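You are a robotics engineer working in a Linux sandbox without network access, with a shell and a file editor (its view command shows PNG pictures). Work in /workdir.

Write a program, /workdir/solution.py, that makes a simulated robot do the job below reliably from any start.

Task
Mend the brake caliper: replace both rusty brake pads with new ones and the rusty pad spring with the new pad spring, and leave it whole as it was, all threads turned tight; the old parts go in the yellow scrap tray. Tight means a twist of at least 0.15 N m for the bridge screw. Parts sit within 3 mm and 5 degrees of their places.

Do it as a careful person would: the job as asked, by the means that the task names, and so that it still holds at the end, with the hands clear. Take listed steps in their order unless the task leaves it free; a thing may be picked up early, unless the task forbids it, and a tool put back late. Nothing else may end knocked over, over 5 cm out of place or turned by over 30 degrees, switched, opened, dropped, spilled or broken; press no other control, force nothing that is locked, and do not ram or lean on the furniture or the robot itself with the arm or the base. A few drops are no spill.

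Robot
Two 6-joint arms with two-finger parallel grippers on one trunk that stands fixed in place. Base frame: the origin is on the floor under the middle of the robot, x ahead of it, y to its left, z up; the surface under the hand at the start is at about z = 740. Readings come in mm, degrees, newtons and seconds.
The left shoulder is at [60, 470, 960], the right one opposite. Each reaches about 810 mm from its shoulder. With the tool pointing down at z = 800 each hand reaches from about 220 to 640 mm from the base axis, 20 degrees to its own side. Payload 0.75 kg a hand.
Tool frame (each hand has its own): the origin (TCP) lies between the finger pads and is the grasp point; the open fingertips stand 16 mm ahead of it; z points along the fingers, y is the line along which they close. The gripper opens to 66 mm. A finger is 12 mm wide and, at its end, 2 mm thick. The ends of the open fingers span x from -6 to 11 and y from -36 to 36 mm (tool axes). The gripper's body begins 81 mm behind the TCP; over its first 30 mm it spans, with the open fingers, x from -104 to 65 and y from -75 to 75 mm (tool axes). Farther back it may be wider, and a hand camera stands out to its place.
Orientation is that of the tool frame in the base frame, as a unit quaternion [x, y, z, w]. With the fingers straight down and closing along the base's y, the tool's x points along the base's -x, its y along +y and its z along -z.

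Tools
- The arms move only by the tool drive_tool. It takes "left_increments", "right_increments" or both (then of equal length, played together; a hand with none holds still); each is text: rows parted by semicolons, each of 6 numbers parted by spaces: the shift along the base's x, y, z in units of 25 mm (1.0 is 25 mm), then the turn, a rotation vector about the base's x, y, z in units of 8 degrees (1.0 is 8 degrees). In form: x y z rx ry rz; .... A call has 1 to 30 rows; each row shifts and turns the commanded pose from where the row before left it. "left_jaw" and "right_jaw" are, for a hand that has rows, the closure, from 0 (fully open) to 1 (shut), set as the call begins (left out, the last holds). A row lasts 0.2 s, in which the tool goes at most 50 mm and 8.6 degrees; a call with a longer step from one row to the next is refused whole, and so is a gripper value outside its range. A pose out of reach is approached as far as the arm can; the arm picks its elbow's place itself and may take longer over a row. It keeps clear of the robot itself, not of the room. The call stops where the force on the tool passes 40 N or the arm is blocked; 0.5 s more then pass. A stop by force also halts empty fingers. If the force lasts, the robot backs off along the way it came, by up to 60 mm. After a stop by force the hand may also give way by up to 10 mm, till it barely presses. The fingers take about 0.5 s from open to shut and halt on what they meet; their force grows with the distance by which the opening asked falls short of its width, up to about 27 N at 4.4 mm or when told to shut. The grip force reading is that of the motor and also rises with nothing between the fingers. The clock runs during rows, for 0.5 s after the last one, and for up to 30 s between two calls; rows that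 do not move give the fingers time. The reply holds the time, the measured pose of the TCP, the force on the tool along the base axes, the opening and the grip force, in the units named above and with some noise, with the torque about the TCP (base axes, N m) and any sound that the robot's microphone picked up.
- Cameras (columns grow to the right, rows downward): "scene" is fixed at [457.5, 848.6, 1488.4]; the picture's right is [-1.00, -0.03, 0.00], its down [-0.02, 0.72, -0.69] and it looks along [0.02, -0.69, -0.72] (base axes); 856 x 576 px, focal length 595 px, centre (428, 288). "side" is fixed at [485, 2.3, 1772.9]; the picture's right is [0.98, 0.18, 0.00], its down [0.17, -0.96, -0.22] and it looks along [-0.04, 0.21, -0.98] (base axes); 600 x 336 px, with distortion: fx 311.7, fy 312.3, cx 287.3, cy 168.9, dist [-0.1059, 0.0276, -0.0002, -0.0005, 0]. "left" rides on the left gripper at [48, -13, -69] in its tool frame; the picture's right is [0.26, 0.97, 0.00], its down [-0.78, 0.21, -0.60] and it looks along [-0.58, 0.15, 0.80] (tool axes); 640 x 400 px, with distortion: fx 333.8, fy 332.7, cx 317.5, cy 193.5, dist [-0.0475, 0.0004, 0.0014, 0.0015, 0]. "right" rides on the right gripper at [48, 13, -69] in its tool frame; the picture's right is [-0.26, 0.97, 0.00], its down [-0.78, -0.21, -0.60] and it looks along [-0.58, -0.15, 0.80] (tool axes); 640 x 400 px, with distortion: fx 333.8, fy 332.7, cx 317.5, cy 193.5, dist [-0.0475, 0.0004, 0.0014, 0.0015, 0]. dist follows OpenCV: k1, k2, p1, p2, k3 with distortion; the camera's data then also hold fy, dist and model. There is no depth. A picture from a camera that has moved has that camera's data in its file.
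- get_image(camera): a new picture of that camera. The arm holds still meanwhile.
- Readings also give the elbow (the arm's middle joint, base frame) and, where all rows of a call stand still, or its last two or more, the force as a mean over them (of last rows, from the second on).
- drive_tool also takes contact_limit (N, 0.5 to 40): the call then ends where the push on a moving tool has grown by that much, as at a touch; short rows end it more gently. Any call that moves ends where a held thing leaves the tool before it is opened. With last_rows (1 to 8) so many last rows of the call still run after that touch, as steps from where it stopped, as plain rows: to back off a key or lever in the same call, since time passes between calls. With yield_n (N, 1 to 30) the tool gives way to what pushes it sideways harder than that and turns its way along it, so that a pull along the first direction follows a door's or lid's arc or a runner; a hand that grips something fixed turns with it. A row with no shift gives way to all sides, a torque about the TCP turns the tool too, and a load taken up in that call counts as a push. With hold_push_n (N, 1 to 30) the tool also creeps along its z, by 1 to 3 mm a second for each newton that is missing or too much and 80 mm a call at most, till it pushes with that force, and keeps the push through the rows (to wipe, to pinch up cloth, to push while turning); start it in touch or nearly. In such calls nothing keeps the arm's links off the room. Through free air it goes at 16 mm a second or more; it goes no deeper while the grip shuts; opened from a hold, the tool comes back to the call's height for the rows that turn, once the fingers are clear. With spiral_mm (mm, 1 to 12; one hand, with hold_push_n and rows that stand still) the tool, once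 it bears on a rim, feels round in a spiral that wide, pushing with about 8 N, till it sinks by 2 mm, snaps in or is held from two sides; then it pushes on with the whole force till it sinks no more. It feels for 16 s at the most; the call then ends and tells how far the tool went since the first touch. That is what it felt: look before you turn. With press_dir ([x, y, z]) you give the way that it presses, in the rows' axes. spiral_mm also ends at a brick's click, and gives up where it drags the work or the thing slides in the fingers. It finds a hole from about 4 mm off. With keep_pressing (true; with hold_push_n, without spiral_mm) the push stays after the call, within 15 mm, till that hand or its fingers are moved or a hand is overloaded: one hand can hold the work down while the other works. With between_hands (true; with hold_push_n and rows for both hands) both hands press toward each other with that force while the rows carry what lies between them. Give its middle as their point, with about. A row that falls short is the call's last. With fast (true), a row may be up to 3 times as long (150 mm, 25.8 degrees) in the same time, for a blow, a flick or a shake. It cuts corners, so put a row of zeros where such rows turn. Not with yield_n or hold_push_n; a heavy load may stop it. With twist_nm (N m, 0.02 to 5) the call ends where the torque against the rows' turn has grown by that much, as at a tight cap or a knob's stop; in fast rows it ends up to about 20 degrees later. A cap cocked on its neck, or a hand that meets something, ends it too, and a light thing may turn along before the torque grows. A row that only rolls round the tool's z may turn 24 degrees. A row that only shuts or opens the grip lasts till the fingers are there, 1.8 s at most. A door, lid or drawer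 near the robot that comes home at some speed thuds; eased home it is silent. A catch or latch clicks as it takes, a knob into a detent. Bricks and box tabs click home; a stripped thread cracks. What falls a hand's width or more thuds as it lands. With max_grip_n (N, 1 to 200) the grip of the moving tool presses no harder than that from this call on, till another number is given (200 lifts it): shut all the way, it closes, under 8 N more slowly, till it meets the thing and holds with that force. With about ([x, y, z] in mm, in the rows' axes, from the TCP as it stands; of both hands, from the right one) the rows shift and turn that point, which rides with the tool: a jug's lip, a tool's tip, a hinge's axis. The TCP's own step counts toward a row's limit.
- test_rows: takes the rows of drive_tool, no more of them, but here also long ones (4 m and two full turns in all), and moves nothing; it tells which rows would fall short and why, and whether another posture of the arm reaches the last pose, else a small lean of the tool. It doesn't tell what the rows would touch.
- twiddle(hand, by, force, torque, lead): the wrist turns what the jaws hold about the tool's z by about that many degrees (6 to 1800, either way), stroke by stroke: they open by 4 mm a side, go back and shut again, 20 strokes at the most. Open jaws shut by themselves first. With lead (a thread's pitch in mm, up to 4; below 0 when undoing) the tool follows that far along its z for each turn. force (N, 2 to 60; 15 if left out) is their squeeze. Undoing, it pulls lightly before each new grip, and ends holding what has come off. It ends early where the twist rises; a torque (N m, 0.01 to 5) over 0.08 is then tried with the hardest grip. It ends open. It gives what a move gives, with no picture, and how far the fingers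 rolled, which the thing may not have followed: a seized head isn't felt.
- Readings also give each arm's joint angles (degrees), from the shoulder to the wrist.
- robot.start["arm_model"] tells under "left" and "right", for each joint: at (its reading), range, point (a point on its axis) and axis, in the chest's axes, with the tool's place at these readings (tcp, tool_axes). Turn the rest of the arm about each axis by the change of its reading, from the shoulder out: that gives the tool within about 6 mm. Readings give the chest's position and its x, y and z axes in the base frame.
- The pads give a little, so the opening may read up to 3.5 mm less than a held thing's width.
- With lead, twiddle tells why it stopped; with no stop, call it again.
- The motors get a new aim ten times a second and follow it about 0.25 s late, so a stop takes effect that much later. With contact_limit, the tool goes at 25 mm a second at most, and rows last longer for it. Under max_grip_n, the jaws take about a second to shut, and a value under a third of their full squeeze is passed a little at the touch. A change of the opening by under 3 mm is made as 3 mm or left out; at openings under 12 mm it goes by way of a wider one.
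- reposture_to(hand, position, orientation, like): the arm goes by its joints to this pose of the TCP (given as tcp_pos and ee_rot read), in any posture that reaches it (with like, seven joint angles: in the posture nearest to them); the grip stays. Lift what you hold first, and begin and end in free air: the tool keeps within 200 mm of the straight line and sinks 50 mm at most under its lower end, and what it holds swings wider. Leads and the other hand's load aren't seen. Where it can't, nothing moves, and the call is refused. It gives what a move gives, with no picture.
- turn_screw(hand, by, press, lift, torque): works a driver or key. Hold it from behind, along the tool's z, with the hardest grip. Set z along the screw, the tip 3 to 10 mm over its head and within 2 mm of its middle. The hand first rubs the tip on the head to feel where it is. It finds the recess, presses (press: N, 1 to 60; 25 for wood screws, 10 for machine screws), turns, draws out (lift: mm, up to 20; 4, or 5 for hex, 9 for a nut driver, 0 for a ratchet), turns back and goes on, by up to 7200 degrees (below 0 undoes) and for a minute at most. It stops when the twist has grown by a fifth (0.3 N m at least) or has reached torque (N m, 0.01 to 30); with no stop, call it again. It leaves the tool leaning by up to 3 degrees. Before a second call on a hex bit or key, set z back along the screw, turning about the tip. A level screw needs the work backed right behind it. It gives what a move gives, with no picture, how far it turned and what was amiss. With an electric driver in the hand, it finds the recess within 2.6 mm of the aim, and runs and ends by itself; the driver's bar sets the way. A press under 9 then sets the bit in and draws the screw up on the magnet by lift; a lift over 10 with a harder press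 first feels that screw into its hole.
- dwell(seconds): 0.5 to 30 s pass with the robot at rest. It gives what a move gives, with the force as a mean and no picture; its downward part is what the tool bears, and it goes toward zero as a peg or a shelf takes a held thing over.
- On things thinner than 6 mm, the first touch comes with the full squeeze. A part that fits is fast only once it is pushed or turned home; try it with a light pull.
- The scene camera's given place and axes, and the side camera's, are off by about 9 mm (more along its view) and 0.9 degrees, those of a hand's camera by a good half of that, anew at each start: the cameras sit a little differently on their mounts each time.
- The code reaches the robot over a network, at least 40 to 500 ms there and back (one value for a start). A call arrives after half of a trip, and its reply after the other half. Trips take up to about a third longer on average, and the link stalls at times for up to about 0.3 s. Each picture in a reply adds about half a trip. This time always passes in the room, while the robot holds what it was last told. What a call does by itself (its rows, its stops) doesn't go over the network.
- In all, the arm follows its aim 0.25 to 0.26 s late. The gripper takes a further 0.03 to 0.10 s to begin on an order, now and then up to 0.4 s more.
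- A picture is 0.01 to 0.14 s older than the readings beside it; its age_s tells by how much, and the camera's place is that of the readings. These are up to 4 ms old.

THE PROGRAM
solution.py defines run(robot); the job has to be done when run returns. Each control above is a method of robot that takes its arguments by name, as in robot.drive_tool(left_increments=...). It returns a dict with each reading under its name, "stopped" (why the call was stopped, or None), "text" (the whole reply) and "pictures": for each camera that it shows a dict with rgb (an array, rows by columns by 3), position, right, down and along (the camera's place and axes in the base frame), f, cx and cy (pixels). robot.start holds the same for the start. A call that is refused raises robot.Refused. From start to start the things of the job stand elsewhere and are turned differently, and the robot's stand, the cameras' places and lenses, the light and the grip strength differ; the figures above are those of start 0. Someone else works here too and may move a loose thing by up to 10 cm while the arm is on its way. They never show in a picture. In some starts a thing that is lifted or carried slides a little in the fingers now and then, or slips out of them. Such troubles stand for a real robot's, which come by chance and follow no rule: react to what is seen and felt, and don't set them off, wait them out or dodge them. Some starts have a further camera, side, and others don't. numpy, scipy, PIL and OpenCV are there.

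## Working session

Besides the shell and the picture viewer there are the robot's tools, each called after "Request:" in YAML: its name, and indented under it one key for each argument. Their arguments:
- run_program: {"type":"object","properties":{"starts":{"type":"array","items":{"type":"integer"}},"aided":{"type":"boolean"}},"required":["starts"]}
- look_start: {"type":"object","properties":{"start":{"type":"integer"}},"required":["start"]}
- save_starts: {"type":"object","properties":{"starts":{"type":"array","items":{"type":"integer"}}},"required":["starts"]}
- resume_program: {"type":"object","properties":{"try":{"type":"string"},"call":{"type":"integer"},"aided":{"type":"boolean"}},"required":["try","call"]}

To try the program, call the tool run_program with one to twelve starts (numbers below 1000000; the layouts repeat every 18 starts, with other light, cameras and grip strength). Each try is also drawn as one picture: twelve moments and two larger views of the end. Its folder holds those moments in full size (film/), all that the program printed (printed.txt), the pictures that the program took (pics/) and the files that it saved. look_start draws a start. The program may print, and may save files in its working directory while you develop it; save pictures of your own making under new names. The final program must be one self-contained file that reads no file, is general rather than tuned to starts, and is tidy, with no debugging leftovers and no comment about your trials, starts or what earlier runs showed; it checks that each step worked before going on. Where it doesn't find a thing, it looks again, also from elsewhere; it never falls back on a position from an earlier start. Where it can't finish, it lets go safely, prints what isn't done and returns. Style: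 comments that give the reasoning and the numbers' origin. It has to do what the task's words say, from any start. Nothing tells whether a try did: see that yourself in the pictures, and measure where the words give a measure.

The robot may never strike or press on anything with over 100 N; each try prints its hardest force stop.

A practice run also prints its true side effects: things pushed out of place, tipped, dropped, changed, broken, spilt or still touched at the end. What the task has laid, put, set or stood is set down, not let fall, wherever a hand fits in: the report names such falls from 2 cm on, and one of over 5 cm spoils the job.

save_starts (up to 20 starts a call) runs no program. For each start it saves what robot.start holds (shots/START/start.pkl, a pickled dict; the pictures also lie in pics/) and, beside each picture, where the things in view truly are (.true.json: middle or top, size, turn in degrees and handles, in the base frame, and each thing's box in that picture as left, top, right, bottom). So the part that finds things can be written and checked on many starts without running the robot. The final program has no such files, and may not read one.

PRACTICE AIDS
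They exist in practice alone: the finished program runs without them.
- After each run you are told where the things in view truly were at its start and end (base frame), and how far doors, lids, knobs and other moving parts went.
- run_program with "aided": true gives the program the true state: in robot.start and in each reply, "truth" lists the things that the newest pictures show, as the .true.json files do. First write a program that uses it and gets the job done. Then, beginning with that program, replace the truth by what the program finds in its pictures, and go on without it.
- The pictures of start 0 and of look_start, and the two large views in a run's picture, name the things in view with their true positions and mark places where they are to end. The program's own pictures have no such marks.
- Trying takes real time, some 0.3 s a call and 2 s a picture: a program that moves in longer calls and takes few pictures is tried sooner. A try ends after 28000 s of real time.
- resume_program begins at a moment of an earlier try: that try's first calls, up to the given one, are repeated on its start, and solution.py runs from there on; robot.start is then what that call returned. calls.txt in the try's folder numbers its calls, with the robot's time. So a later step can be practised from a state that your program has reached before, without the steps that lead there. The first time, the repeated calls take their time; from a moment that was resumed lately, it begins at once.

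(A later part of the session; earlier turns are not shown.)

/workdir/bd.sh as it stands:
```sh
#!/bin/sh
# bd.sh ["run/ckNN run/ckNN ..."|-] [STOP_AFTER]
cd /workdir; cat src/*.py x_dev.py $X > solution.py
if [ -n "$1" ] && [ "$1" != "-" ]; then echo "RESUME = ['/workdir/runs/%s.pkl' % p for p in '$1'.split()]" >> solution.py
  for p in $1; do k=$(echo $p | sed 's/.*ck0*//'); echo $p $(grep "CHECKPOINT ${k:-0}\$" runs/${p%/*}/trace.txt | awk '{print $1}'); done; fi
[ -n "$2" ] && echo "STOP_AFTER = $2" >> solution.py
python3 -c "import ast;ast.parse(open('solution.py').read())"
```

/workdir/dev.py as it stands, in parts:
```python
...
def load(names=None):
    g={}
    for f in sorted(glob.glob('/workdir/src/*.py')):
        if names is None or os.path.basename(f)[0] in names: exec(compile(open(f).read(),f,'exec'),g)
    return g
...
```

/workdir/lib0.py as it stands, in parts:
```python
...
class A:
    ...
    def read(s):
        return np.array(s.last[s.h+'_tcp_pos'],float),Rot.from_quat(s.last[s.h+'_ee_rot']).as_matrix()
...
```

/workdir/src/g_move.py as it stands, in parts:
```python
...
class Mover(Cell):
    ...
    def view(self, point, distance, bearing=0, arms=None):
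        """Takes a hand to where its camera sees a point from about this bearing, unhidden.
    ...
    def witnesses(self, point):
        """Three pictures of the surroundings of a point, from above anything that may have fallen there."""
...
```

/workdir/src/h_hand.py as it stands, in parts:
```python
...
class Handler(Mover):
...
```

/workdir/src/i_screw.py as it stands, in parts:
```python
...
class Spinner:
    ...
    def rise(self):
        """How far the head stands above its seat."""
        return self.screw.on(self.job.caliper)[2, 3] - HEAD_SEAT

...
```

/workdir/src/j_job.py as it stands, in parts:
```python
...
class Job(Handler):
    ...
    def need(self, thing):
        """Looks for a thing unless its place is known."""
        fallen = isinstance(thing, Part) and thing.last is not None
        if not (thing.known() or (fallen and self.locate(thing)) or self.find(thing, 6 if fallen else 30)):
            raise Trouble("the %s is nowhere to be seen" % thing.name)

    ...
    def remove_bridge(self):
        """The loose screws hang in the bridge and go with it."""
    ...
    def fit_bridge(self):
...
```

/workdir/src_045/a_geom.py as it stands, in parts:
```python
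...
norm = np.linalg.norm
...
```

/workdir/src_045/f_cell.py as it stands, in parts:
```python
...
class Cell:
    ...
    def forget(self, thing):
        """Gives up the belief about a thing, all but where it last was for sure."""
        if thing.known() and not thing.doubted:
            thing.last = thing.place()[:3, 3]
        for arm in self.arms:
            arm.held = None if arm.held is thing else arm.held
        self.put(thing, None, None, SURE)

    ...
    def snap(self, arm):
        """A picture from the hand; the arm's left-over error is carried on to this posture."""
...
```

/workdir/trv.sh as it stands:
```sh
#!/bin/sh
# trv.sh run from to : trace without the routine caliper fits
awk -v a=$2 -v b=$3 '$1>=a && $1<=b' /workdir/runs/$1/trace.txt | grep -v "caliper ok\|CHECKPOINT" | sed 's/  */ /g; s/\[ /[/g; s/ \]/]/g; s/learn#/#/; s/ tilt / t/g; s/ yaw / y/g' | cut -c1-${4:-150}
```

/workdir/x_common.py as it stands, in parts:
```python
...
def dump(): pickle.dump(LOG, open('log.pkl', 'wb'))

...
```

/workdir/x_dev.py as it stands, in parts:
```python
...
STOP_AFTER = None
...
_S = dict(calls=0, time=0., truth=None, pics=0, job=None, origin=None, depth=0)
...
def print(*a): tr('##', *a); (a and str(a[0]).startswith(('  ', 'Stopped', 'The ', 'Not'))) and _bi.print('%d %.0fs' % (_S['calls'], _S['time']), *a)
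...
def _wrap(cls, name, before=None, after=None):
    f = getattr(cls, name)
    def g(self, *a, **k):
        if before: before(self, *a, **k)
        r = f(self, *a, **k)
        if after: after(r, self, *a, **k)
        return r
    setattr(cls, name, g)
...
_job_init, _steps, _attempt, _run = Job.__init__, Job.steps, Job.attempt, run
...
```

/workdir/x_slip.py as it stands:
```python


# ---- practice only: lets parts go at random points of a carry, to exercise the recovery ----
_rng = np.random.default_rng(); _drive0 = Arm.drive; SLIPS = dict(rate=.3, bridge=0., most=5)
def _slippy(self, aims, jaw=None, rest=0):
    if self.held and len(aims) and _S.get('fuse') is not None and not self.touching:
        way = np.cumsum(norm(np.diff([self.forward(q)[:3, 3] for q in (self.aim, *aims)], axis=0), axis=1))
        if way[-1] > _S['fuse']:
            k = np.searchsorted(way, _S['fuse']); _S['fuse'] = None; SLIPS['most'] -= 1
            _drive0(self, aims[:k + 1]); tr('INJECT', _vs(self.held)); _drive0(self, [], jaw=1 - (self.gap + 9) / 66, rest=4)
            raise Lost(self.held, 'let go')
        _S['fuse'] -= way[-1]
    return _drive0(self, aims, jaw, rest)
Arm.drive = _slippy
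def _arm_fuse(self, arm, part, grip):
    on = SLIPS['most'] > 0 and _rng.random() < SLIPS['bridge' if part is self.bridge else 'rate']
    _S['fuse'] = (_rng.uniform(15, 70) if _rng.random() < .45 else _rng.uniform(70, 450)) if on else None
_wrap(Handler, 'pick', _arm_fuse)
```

Request:
resume_program:
  try: "051_start112"
  call: 458
  aided: true

```text
start 112: the program ran to its end; ended at 1180 s after 77 calls; force stops 0; side effects: none; picture: runs/052_start112/film.png
truly, at the start (base frame, mm): new brake pad middle [498.0, -210.0, 776.0], turned -90.0 degrees; new brake pad middle [552.0, -210.0, 776.0], turned -90.0 degrees; new pad spring middle [430.0, -100.0, 746.0], turned 155.0 degrees; pad bridge middle [475.0, 50.0, 844.0], turned -90.0 degrees; bridge screw middle [475.0, 106.0, 843.0], turned -90.0 degrees; bridge screw middle [475.0, -6.0, 843.0], turned -90.0 degrees; rusty brake pad middle [456.0, 50.0, 816.0], turned -90.0 degrees; rusty brake pad middle [494.0, 50.0, 816.0], turned 90.0 degrees; rusty pad spring middle [475.0, 50.0, 836.0], turned -90.0 degrees; scrap top [485.0, 330.0, 744.0], turned -88.0 degrees; green t-handle hex key middle [320.0, -264.0, 800.0], turned -180.0 degrees; yellow scrap tray middle [485.0, 330.0, 760.0], turned -88.0 degrees
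truly, at the end (base frame, mm): new brake pad middle [498.0, -210.0, 776.0], turned -90.0 degrees; new brake pad middle [552.0, -210.0, 776.0], turned -90.0 degrees; new pad spring middle [430.0, -100.0, 746.0], turned 155.0 degrees; pad bridge middle [368.0, 148.0, 748.0], turned -90.0 degrees; bridge screw middle [368.0, 204.0, 757.0], turned 13.0 degrees; bridge screw middle [368.0, 93.0, 756.0], turned -129.0 degrees; rusty brake pad middle [457.0, 50.0, 816.0], turned -90.0 degrees; rusty brake pad middle [494.0, 50.0, 816.0], turned 90.0 degrees; rusty pad spring middle [472.0, 293.0, 750.0], turned 152.0 degrees; scrap top [485.0, 331.0, 744.0], turned -88.0 degrees; green t-handle hex key middle [320.0, -264.0, 800.0], turned -180.0 degrees; yellow scrap tray middle [485.0, 331.0, 760.0], turned -88.0 degrees
resume 051_start112/ck04.pkl 3.3
480 1060s   the rusty spring slipped out of the fingers; trying again
533 1173s The caliper is mended.
calls 534 pics 19 sim 1180s real 68s cpu 14s
```

```bash
cd /workdir && ./trv.sh 052_start112 470 540 200 | grep -v settle | head -40
```

```text
 473 1046 #6 p5 l rusty spring NO 35/0.44 d 0.0/0.0 at [0. -0. 96.3] y-0 t0 ERR [0. -0. 0.3] y-0 t0
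 476 1051 shut 20.3 force 21
 478 1054 #7 p6 l rusty spring ok 142/0.85 d 1.0/0.5 at [1.5 0.1 123.6] y-0 t0 ERR [-0.5 0.1 0.6] y-0 t0
 479 1060 REPLY drive_tool stopped in row 16 (left hand): the held thing left the tool; the commanded pose is now the measured one | stopped in row 16 (left hand): the held thing left the tool; the co
 480 1060 ## the rusty spring slipped out of the fingers; trying again
 480 1060 whereabouts rusty spring [522.4 145.4 878.3]
 484 1068 #9 p7 l rack NO 42/0.76 d 0.0/0.0 
 484 1068 #10 p7 l hex key NO 0/0.00 d 0.0/0.0 
 484 1068 #11 p7 l scrap tray ok 70/1.00 d 0.6/0.2 at [9.5 280.4 21.4] y2 t0 ERR [-0.5 -0.6 1.4] y0 t0
 488 1078 #13 p8 l rack NO 42/0.97 d 0.0/0.0 
 488 1078 #14 p8 l hex key ok 64/1.00 d 2.2/0.1 
 488 1078 #15 p8 l scrap tray ok 104/0.98 d 1.2/0.1 at [10.3 280.9 21.4] y2 t0 ERR [0.3 -0.1 1.4] y0 t0
 493 1090 #17 p9 l rack NO 0/0.00 d 0.0/0.0 
 493 1090 #18 p9 l hex key NO 0/0.00 d 0.0/0.0 
 493 1090 #19 p9 l scrap tray ok 194/0.99 d 0.7/0.2 at [10.1 280.9 21.7] y2 t0 ERR [0.1 -0.1 1.7] y0 t0
 493 1090 wit#0 [541.5 172.5 752.3] up [0. 0. -1.]
 496 1101 #20 p10 l rusty spring ok 134/0.99 d 1.1/0.7 at [60.1 123.5 7.1] y-27 t179 ERR [0.1 0.5 1.1] y-0 t180
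 498 1109 #21 p11 l rusty spring ok 140/0.99 d 0.4/0.6 at [59.9 123.4 7.1] y-27 t180 ERR [-0.1 0.4 1.1] y-0 t180
 498 1109 located True caliper [-0. 0. -1.] at [59.9 123.4 7.1] y-27 t180 ERR [-0.1 0.4 1.1] y-0 t180
 501 1117 #22 p12 l scrap tray ok 179/0.99 d 1.6/0.2 at [9.9 281. 21.9] y2 t0 ERR [-0.1 -0. 1.9] y0 t0
 502 1117 pick rusty spring left w 37.3 x2.0 lean 0 [-33. 70. 40. 1. 72. 79.] at [60.1 123.2 7.1] y-27 t180 ERR [0.1 0.2 1.1] y-0 t180
 506 1129 #24 p14 l rusty spring ok 98/1.00 d 0.6/0.2 at [60.5 123.4 7.] y-27 t180 ERR [0.5 0.4 1.] y-0 t180
 509 1132 #26 p15 l rusty spring ok 115/1.00 d 0.3/0.1 at [60.3 123.3 7.] y-27 t180 ERR [0.3 0.3 1.] y-0 t180
 513 1136 #27 p16 l caliper NO 17/0.30 d 0.0/0.0 
 513 1136 #28 p16 l rusty spring ok 124/0.98 d 0.2/0.1 at [60.3 123.3 6.9] y-27 t180 ERR [0.3 0.3 0.9] y-0 t180
 517 1142 shut 37.1 force 21
 520 1148 #29 p17 l rusty spring ok 112/0.94 d 0.4/0.7 at [60.5 123.6 70.] y-27 t179 ERR [0.5 0.6 -0.] y0 t180
 524 1159 #30 p18 l scrap tray ok 94/0.99 d 1.3/0.3 at [10. 281.1 21.8] y2 t0 ERR [-0. 0.1 1.8] y0 t0
 524 1159 #31 p18 l rusty spring ok 112/0.94 d 0.0/0.1 at [-3.8 243. 66.6] y62 t179 ERR [0.2 -0. 0.6] y-1 t180
 524 1159 set_down scrap tray [-16. -36. 16.6] 60
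 527 1163 #32 p19 l scrap tray ok 70/0.97 d 0.3/0.1 at [9.9 281.1 21.8] y2 t0 ERR [-0.1 0.1 1.8] y0 t0
 527 1163 #33 p19 l rusty spring ok 114/0.96 d 0.0/0.0 at [-3.8 244.9 37.1] y62 t180 ERR [0.2 -0.1 1.1] y-1 t180
 529 1167 release at [-3.4 243.1 11.7] y62 t179 ERR [0.6 -1.9 -24.3] y-1 t180 lead [0.1 1.3 0.1 -0.1 -0. -0.3]
 533 1173 ## The caliper is mended.
```

```bash
cd /workdir && cat > mkck.py <<'E'
# mkck.py run fit step -> runs/run/ck9<fit>.pkl : a checkpoint at a logged fit; prints the call to resume from
import pickle,sys,numpy as np
run,k,step=sys.argv[1],int(sys.argv[2]),int(sys.argv[3])
f=pickle.load(open('runs/%s/fits.pkl'%run,'rb'))['fits'][k];ck=pickle.load(open('runs/%s/ck%02d.pkl'%(run,step),'rb'))
st=f['st'];st['doubt']=st['doubt'].astype(float)
pickle.dump(dict(ck,st=st,calls=f['call']),open('runs/%s/fit%d.pkl'%(run,k),'wb'));print(f['call'])
E
./trv.sh 051_start112 476 520 150 | grep -v settle | head -30
```

```text
 477 1047 #74 p60 l rusty spring NO 33/0.41 d 0.0/0.0 at [0. -0. 96.3] y-0 t0 ERR [0. -0. 0.3] y-0 t0
 481 1054 shut 20.4 force 21
 484 1057 #75 p61 l rusty spring ok 143/0.85 d 1.5/0.7 at [-0.8 -0.1 125.6] y-1 t0 ERR [-0.8 -0.1 -0.4] y0 t0
 485 1063 REPLY drive_tool stopped in row 17 (left hand): the held thing left the tool; the commanded pose is now the measured one | stopped in row 17
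 486 1064 ## the rusty spring slipped out of the fingers; trying again
 486 1064 whereabouts rusty spring [517.9 148.2 877.]
 490 1071 #77 p62 l rack NO 28/0.78 d 0.0/0.0 
 490 1071 #78 p62 l hex key NO 0/0.00 d 0.0/0.0 
 490 1071 #79 p62 l scrap tray ok 122/1.00 d 2.0/0.2 at [10. 279.3 21.4] y2 t0 ERR [0. -0.7 1.4] y0 t0
 494 1079 #81 p63 l rack NO 41/0.97 d 0.0/0.0 
 494 1079 #82 p63 l hex key ok 71/1.00 d 2.2/0.0 
 494 1079 #83 p63 l scrap tray ok 113/0.99 d 0.6/0.1 at [10.2 279.5 21.5] y2 t0 ERR [0.2 -0.5 1.5] y0 t0
 499 1091 #85 p64 l rack NO 0/0.00 d 0.0/0.0 
 499 1091 #86 p64 l hex key NO 0/0.00 d 0.0/0.0 
 499 1091 #87 p64 l scrap tray ok 201/1.00 d 0.6/0.2 at [10.1 279.5 21.7] y2 t0 ERR [0.1 -0.5 1.7] y0 t0
 499 1091 wit#0 [570.2 160.7 752.] up [0. 0. -1.]
 501 1101 #88 p65 l rusty spring ok 131/1.00 d 1.0/0.3 at [88.9 111.9 6.8] y45 t180 ERR [-0.1 0.9 0.8] y0 t180
 503 1108 #89 p66 l rusty spring ok 144/0.99 d 0.6/0.2 at [88.8 111.6 6.9] y45 t180 ERR [-0.2 0.6 0.9] y0 t180
 503 1108 located True None [0. 0. -1.] at [88.8 111.6 6.9] y45 t180 ERR [-0.2 0.6 0.9] y0 t180
 506 1116 #90 p67 l scrap tray ok 172/0.98 d 1.7/0.3 at [10. 279.5 21.9] y2 t0 ERR [0. -0.5 1.9] y0 t0
 507 1116 ## the rusty spring lies where no hand gets at it; trying again
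 507 1116 whereabouts rusty spring [517.9 148.2 877.]
 511 1125 #92 p69 l rack NO 44/0.99 d 0.0/0.0 
 511 1125 #93 p69 l hex key NO 0/0.00 d 0.0/0.0 
 511 1125 #94 p69 l scrap tray ok 128/0.99 d 0.3/0.2 at [10.1 279.2 21.9] y2 t0 ERR [0.1 -0.8 1.9] y-0 t0
 514 1132 #96 p70 l rack NO 0/0.00 d 0.0/0.0 
 514 1132 #97 p70 l hex key NO 26/1.00 d 0.0/0.0 
 514 1132 #98 p70 l scrap tray ok 110/0.97 d 0.6/0.2 at [10.4 279.5 21.8] y2 t0 ERR [0.4 -0.5 1.8] y-0 t0
 519 1144 #100 p71 l rack NO 0/0.00 d 0.0/0.0 
 519 1144 #101 p71 l hex key NO 0/0.00 d 0.0/0.0 
```

```bash
cd /workdir && cat > bf.sh <<'E'
#!/bin/sh
# bf.sh run fit step [STOP_AFTER] : builds a dev solution that resumes at a logged fit
cd /workdir; python3 mkck.py $1 $2 $3; cat src/*.py x_dev.py $X > solution.py
echo "RESUME = '/workdir/runs/$1/fit$2.pkl'" >> solution.py
[ -n "$4" ] && echo "STOP_AFTER = $4" >> solution.py
python3 -c "import ast;ast.parse(open('solution.py').read())"
E
chmod +x bf.sh; ./bf.sh 051_start112 89 4 5
```

```text
503
```

Request:
resume_program:
  try: "051_start112"
  call: 503
  aided: true

```text
start 112: the program ran to its end; ended at 1292 s after 76 calls; force stops 0; side effects: none; picture: runs/053_start112/film.png
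truly, at the start (base frame, mm): new brake pad middle [498.0, -210.0, 776.0], turned -90.0 degrees; new brake pad middle [552.0, -210.0, 776.0], turned -90.0 degrees; new pad spring middle [430.0, -100.0, 746.0], turned 155.0 degrees; pad bridge middle [475.0, 50.0, 844.0], turned -90.0 degrees; bridge screw middle [475.0, 106.0, 843.0], turned -90.0 degrees; bridge screw middle [475.0, -6.0, 843.0], turned -90.0 degrees; rusty brake pad middle [456.0, 50.0, 816.0], turned -90.0 degrees; rusty brake pad middle [494.0, 50.0, 816.0], turned 90.0 degrees; rusty pad spring middle [475.0, 50.0, 836.0], turned -90.0 degrees; scrap top [485.0, 330.0, 744.0], turned -88.0 degrees; green t-handle hex key middle [320.0, -264.0, 800.0], turned -180.0 degrees; yellow scrap tray middle [485.0, 330.0, 760.0], turned -88.0 degrees
truly, at the end (base frame, mm): new brake pad middle [498.0, -210.0, 776.0], turned -90.0 degrees; new brake pad middle [552.0, -210.0, 776.0], turned -90.0 degrees; new pad spring middle [430.0, -100.0, 746.0], turned 155.0 degrees; pad bridge middle [368.0, 149.0, 748.0], turned -90.0 degrees; bridge screw middle [367.0, 206.0, 756.0], turned 8.0 degrees; bridge screw middle [368.0, 93.0, 756.0], turned -129.0 degrees; rusty brake pad middle [456.0, 50.0, 816.0], turned -90.0 degrees; rusty brake pad middle [494.0, 50.0, 816.0], turned 90.0 degrees; rusty pad spring middle [453.0, 362.0, 750.0], turned 72.0 degrees; scrap top [488.0, 329.0, 744.0], turned -88.0 degrees; green t-handle hex key middle [320.0, -264.0, 800.0], turned -180.0 degrees; yellow scrap tray middle [488.0, 329.0, 760.0], turned -88.0 degrees
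515 1143s   the rusty spring is not where it was; trying again
578 1286s The caliper is mended.
calls 579 pics 20 sim 1292s real 74s cpu 18s
```

```bash
cd /workdir && ./trv.sh 053_start112 500 700 190 | grep -v settle | head -60
```

```text
 504 1115 ## scrap the rusty spring
 507 1122 #0 p1 l scrap tray ok 172/0.98 d 1.7/0.3 at [10. 279.6 21.9] y2 t0 ERR [0. -0.4 1.9] y0 t0
 508 1122 aside left rel [-0. -0. 1.] tip [0. -29. 8.4] w 37.3 to [320. 25. 752.6] up [0. 0. -1.] lean 0
 508 1122 pick rusty spring left w 37.3 x6.0 lean 0 [-31. 70. 41. 1. 71. -151.] at [89. 111.8 6.8] y45 t180 ERR [235. -18.2 -9.2] y19 t15
 512 1140 #1 p3 l rusty spring NO 0/0.00 d 0.0/0.0 at [89. 111.8 6.8] y45 t180 ERR [235. -18.2 -9.2] y19 t15
 515 1143 #2 p4 l rusty spring NO 0/0.00 d 0.0/0.0 at [89. 111.8 6.8] y45 t180 ERR [235. -18.2 -9.2] y19 t15
 515 1143 ## the rusty spring is not where it was; trying again
 515 1143 whereabouts rusty spring [517.9 148.2 877.]
 521 1159 #4 p5 l rack NO 44/0.99 d 0.0/0.0 
 521 1159 #5 p5 l hex key NO 0/0.00 d 0.0/0.0 
 521 1159 #6 p5 l scrap tray ok 131/0.99 d 0.2/0.2 at [10.1 279.4 21.9] y2 t0 ERR [0.1 -0.6 1.9] y-0 t0
 524 1166 #8 p6 l rack NO 0/0.00 d 0.0/0.0 
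 524 1166 #9 p6 l hex key NO 29/0.97 d 0.0/0.0 
 524 1166 #10 p6 l scrap tray ok 110/0.99 d 0.7/0.1 at [10.4 279.7 21.7] y2 t0 ERR [0.4 -0.3 1.7] y-0 t0
 529 1179 #12 p7 l rack NO 0/0.00 d 0.0/0.0 
 529 1179 #13 p7 l hex key NO 0/0.00 d 0.0/0.0 
 529 1179 #14 p7 l scrap tray ok 133/1.00 d 0.5/0.2 at [10.2 279.7 21.7] y2 t0 ERR [0.2 -0.3 1.7] y-0 t0
 532 1187 #16 p8 l rack NO 42/0.99 d 0.0/0.0 
 532 1187 #17 p8 l hex key NO 0/0.00 d 0.0/0.0 
 532 1187 #18 p8 l scrap tray ok 94/0.82 d 0.5/0.2 at [10.2 279.7 21.7] y2 t0 ERR [0.2 -0.3 1.7] y-0 t0
 536 1195 #20 p9 l rack NO 0/0.00 d 0.0/0.0 
 536 1195 #21 p9 l hex key ok 53/1.00 d 0.6/0.1 
 536 1195 #22 p9 l scrap tray ok 59/0.98 d 0.1/0.0 at [10.1 279.8 21.7] y2 t0 ERR [0.1 -0.2 1.7] y-0 t0
 541 1208 #24 p10 l rack NO 0/0.00 d 0.0/0.0 
 541 1208 #25 p10 l hex key NO 0/0.00 d 0.0/0.0 
 541 1208 #26 p10 l scrap tray ok 161/0.98 d 0.4/0.2 at [10.1 279.8 21.7] y2 t0 ERR [0.1 -0.2 1.7] y-0 t0
 541 1208 wit#1 [337. 179.4 749.1] up [0.2 -0.1 1.]
 544 1221 #27 p11 l rusty spring ok 130/0.96 d 0.3/0.2 at [-146.3 130. 15.8] y28 t16 ERR [-0.3 0. -0.2] y2 t15
 547 1230 #28 p12 l rusty spring ok 134/0.99 d 0.2/0.4 at [-146.4 130. 15.9] y28 t16 ERR [-0.4 -0. -0.1] y2 t15
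 547 1230 located True None [0.2 -0.1 1.] at [-146.4 130. 15.9] y28 t16 ERR [-0.4 -0. -0.1] y2 t15
 549 1235 #29 p13 l scrap tray ok 183/0.98 d 1.4/0.2 at [9.9 279.8 21.8] y2 t0 ERR [-0.1 -0.2 1.8] y-0 t0
 550 1235 pick rusty spring left w 20 x0.0 lean 8 [-48. 38. 104. 6. 33. -82.] at [-146.3 129.9 15.8] y28 t16 ERR [-0.3 -0.1 -0.2] y2 t15
 554 1244 #30 p15 l rusty spring ok 144/0.99 d 0.4/0.2 at [-146.2 129.9 15.8] y28 t16 ERR [-0.2 -0.1 -0.2] y2 t15
 556 1247 #31 p16 l rusty spring ok 129/0.99 d 0.5/0.1 at [-146. 129.8 15.9] y28 t16 ERR [-0. -0.2 -0.1] y2 t15
 560 1251 #32 p17 l rusty spring ok 127/0.98 d 0.2/0.0 at [-146. 129.7 15.9] y28 t16 ERR [-0. -0.3 -0.1] y2 t15
 563 1256 shut 20.2 force 21
 565 1259 #33 p18 l rusty spring ok 119/0.88 d 0.4/1.1 at [-144.7 126.8 48.9] y28 t16 ERR [-0.7 0.8 -0.1] y2 t15
 568 1271 #34 p19 l scrap tray ok 77/1.00 d 1.0/0.2 at [9.9 279.9 21.9] y2 t0 ERR [-0.1 -0.1 1.9] y-0 t0
 568 1271 #35 p19 l rusty spring ok 134/0.94 d 0.1/0.3 at [-20.1 314.2 61.] y-18 t1 ERR [0.9 0.2 0.] y0 t1
 568 1271 set_down scrap tray [-32. 36. 4.] -20
 571 1274 #36 p20 l scrap tray ok 44/1.00 d 0.1/0.0 at [9.9 279.9 21.9] y2 t0 ERR [-0.1 -0.1 1.9] y-0 t0
 571 1274 #37 p20 l rusty spring ok 124/0.89 d 0.0/0.3 at [-21.6 315.4 35.9] y-18 t0 ERR [1.4 0.4 -0.1] y0 t0
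 574 1280 release at [-22.6 314.3 10.6] y-18 t0 ERR [0.4 -0.7 -25.4] y-0 t0 lead [0.1 2. -0.6 -0. -0.6 0.3]
 578 1286 ## The caliper is mended.
```

```bash
cd /workdir && cat x_drop.py; cat x_flip.py; cat x_carry.py | head -30
```

```text
# ---- drop test: lets parts fall on purpose to practise the recovery ----
CYCLES = [('pad', 'bench'), ('spring', 'bench'), ('pad', 'caliper'), ('pad', 'rack'), ('spring', 'caliper'), ('pad', 'tray')]
def _cycle(job, kind, where, rng):
    part = job.new_spring if kind == 'spring' else job.new_pads[0]
    def flip():
        job.need(part); keep = part.stances
        over = [(stance(part.shape, rot_x(s * a)), 0) for s in (1, -1) for a in (106, 112)]
        grips = [g for g in all_round([(0, -9, 9), (0, 9, 9)], EX, 37.3, 10, 2, (3, 1), 15) if abs(g.pose[2, 2] + .707) < .01]
        def plan():
            part.stances = over; job.righting_grips = lambda *a: None
            try: return job.plan_aside(part, grips, job.taking(part, grips))
            finally: part.stances = keep; del job.righting_grips
        try: plan()
        except Trouble:
            places = job.bench_places(part); was = part.local; good = []
            for p in rng.permutation(places[job.strains(grips, places, 30).min((0, 2)) < 7]):
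                part.local = p
                try: plan(); good.append(p)
                except Trouble: pass
                if len(good) > 2: break
            part.local = was; arm = job.take(part, np.array(good), 25); job.set_down(arm, None, job.best_place(arm, np.array(good), 25))
        arm, grip, place = plan(); job.pick(arm, part, grip); job.set_down(arm, None, place); job.forget(part)
        box_['t'] = _S['time']; print('  FLIPPED')
    def get():
        places = job.bench_places(part); return job.take(part, places, 40, extra=norm(places[:, :2, 3] - (400, 0), axis=1) / 200)
    box_ = {}
    def first():
        arm = get()
        for _ in range(300):
            base = dict(bench=None, caliper=job.caliper, rack=job.rack, tray=job.tray)[where]
            xy = base.place()[:2, 3] + rng.normal(0, 25, 2) if base else rng.uniform((340, -250), (540, 250))
            top = dict(bench=0, caliper=125, rack=70, tray=40)[where]
            P = pose((*xy, part.rests[0][2, 3] + top + (rng.uniform(40, 160) if not base else rng.uniform(25, 50))), turn(rng.normal(0, 10, 3) * (1, 1, 0)) @ rot_z(rng.uniform(0, 360)))
            tool = job.carrying(arm, P)
            if arm.strain(tool) < 5 and job.gaps(carry(P, part.shape.corners), job.scenery(without=[part])).min() > 15 and job.room(tool, 40, job.scenery(without=[part])) > 15: break
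        else: job.put_aside(arm); return
        job.travel(arm, tool); arm.drive([], jaw=1 - (arm.gap + 14) / 66, rest=6); job.forget(part); box_['t'] = _S['time']
        print('  DROP', kind, where, P[:3, 3])
    _attempt(job, flip if where == 'flip' else first)
    if 't' not in box_: return
    def second():
        job.need(part)
        print('   at', part.base and part.base.name, 'up', part.place()[2, :3], _vs(part))
        arm = get()
        job.put_aside(arm); ok = job.sees(arm, part)
        print('   back', ok, '%.0fs' % (_S['time'] - box_['t']), _vs(part))
    _attempt(job, second)
def _drop_steps(self):
    rng = np.random.default_rng(int(abs(self.arms[0].joints).sum() * 1000) + SEED)
    st = [_steps(self)[0]] + [('cycle', lambda c=c: _cycle(self, *c, rng)) for c in CYCLES]
    _S['k'] = _S.get('first', 0); return st[_S['k']:STOP_AFTER]
Job.steps = _drop_steps
def _once(self, step):
    global _attempt
    keep, _attempt = _attempt, (lambda s, f: f()) if _S.get('k') else _attempt
    def g():
        global _attempt
        _attempt = keep; step()
    return _my_attempt(self, g)
Job.attempt = _once
SEED = 0


# ---- drop test: lets parts fall on purpose to practise the recovery ----
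CYCLES = [('pad', 'bench'), ('spring', 'bench'), ('pad', 'caliper'), ('pad', 'rack'), ('spring', 'caliper'), ('pad', 'tray')]
def _cycle(job, kind, where, rng):
    part = job.new_spring if kind == 'spring' else job.new_pads[0]
    def flip():
        job.need(part); keep = part.stances
        over = [(stance(part.shape, rot_x(s * a)), 0) for s in (1, -1) for a in (106, 112)]
        grips = [g for g in all_round([(0, -9, 9), (0, 9, 9)], EX, 37.3, 10, 2, (3, 1), 15) if abs(g.pose[2, 2] + .707) < .01]
        def plan():
            part.stances = over; job.righting_grips = lambda *a: None
            try: return job.plan_aside(part, grips, job.taking(part, grips))
            finally: part.stances = keep; del job.righting_grips
        try: plan()
        except Trouble:
            places = job.bench_places(part); was = part.local; good = []
            for p in rng.permutation(places[job.strains(grips, places, 30).min((0, 2)) < 7]):
                part.local = p
                try: plan(); good.append(p)
                except Trouble: pass
                if len(good) > 2: break
            part.local = was; arm = job.take(part, np.array(good), 25); job.set_down(arm, None, job.best_place(arm, np.array(good), 25))
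        arm, grip, place = plan(); job.pick(arm, part, grip); job.set_down(arm, None, place); job.forget(part)
        box_['t'] = _S['time']; print('  FLIPPED')
    def get():
        places = job.bench_places(part); return job.take(part, places, 40, extra=norm(places[:, :2, 3] - (400, 0), axis=1) / 200)
    box_ = {}
    def first():
        arm = get()
        for _ in range(300):
            base = dict(bench=None, caliper=job.caliper, rack=job.rack, tray=job.tray)[where]
            xy = base.place()[:2, 3] + rng.normal(0, 25, 2) if base else rng.uniform((340, -250), (540, 250))
            top = dict(bench=0, caliper=125, rack=70, tray=40)[where]
            P = pose((*xy, part.rests[0][2, 3] + top + (rng.uniform(40, 160) if not base else rng.uniform(25, 50))), turn(rng.normal(0, 10, 3) * (1, 1, 0)) @ rot_z(rng.uniform(0, 360)))
            tool = job.carrying(arm, P)
            if arm.strain(tool) < 5 and job.gaps(carry(P, part.shape.corners), job.scenery(without=[part])).min() > 15 and job.room(tool, 40, job.scenery(without=[part])) > 15: break
        else: job.put_aside(arm); return
        job.travel(arm, tool); arm.drive([], jaw=1 - (arm.gap + 14) / 66, rest=6); job.forget(part); box_['t'] = _S['time']
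        print('  DROP', kind, where, P[:3, 3])
    _attempt(job, flip if where == 'flip' else first)
    if 't' not in box_: return
    def second():
        job.need(part)
        print('   at', part.base and part.base.name, 'up', part.place()[2, :3], _vs(part))
        arm = get()
        job.put_aside(arm); ok = job.sees(arm, part)
        print('   back', ok, '%.0fs' % (_S['time'] - box_['t']), _vs(part))
    _attempt(job, second)
def _drop_steps(self):
    rng = np.random.default_rng(int(abs(self.arms[0].joints).sum() * 1000) + SEED)
    st = [_steps(self)[0]] + [('cycle', lambda c=c: _cycle(self, *c, rng)) for c in CYCLES]
    _S['k'] = _S.get('first', 0); return st[_S['k']:STOP_AFTER]
Job.steps = _drop_steps
def _once(self, step):
    global _attempt
    keep, _attempt = _attempt, (lambda s, f: f()) if _S.get('k') else _attempt
    def g():
        global _attempt
        _attempt = keep; step()
    return _my_attempt(self, g)
Job.attempt = _once
SEED = 0
CYCLES=[('spring','flip')]*3


# ---- carries parts to and fro, to practise ----
def _carry(job, part, rng):
    job.need(part); places = job.bench_places(part); goal = rng.uniform((330, -250), (420, 250))
    extra = norm(places[:, :2, 3] - goal, axis=1) / 30 + rng.random(len(places))
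    arm = job.take(part, places, 25, extra=extra)
    if part is job.bridge: job.hang_screws(0)
    job.set_down(arm, None, job.best_place(arm, places, 25, extra))
    if part is job.bridge: job.hang_screws(9)
def _carry_steps(self):
    rng = np.random.default_rng(0); _S['k'] = 20
    return [('carry', lambda p=p: _carry(self, p, rng)) for p in [self.bridge, self.bridge, self.new_spring] * 6]
Job.steps = _carry_steps
```

```bash
cd /workdir && cat > x_bdrop.py <<'E'


# ---- practice only: lets the bridge go at random points of a carry, and tells how it and its screws come to lie ----
def _lie(job):
    ts = {}
    for b in (0, 90):
        arm = job.view(np.r_[job.bridge.last[:2], 800], 380, b)
        if arm:
            job.snap(arm)
            for t in _S['truth']:
                if t['name'] in ('pad bridge', 'bridge screw'): ts[t.get('id', t['name'] + str(np.round(t['centre'], -1)))] = t
    br = [t for t in ts.values() if t['name'] == 'pad bridge']; sc = [t for t in ts.values() if t['name'] != 'pad bridge']
    print('  LIE', *['%s %s y%.0f t%s;' % (t['name'][-6:], np.array(t['centre']) - _S['origin'], t['yaw'], t.get('tilt')) for t in br + sc])
    return len(br) == 1 and len(sc) == 2 and (br[0].get('tilt') or 0) < 30 and all(abs(norm(np.subtract(s['centre'], br[0]['centre'])[:2]) - 56) < 4 and (s.get('tilt') or 0) < 35 for s in sc)
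def _drops(job):
    for n in range(DROPS):
        SLIPS.update(bridge=1., most=1)
        try:
            if job.bridge.base is job.caliper: job.remove_bridge()
            else: job.fit_bridge()
            continue
        except Lost as e: job.forget(job.bridge)
        job.busy.rise(60)
        if not _lie(job): break
        SLIPS.update(bridge=0.); job.need(job.bridge)
    job.witnesses(job.bridge.last)
DROPS = 5
def _bd_steps(self): _S['k'] = _S.get('first', 0); return _steps(self)[_S['k']:3] + [('drops', lambda: _drops(self))]
Job.steps = _bd_steps
def _arm_fuse2(self, arm, part, grip):
    if _S['fuse'] is not None: _S['fuse'] = _rng.uniform(15, 330)
_wrap(Handler, 'pick', None, None)
_pick1 = Handler.pick
def _pick2(self, arm, part, grip):
    _pick1(self, arm, part, grip)
    if SLIPS['bridge'] and _S['fuse'] is not None: _S['fuse'] = _rng.uniform(1, 230)
E
python3 - <<'E'
s=open('/workdir/x_bdrop.py').read()
s=s[:s.index('def _arm_fuse2')]
open('/workdir/x_bdrop.py','w').write(s)
E
sed -i 's/_rng.uniform(70, 450)/_rng.uniform(70, 260 if part is self.bridge else 450)/; s/_rng.random() < .45 else/_rng.random() < (.3 if part is self.bridge else .45) else/' x_slip.py
X="x_slip.py x_bdrop.py" ./bd.sh -
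```

```text
(no output)
```

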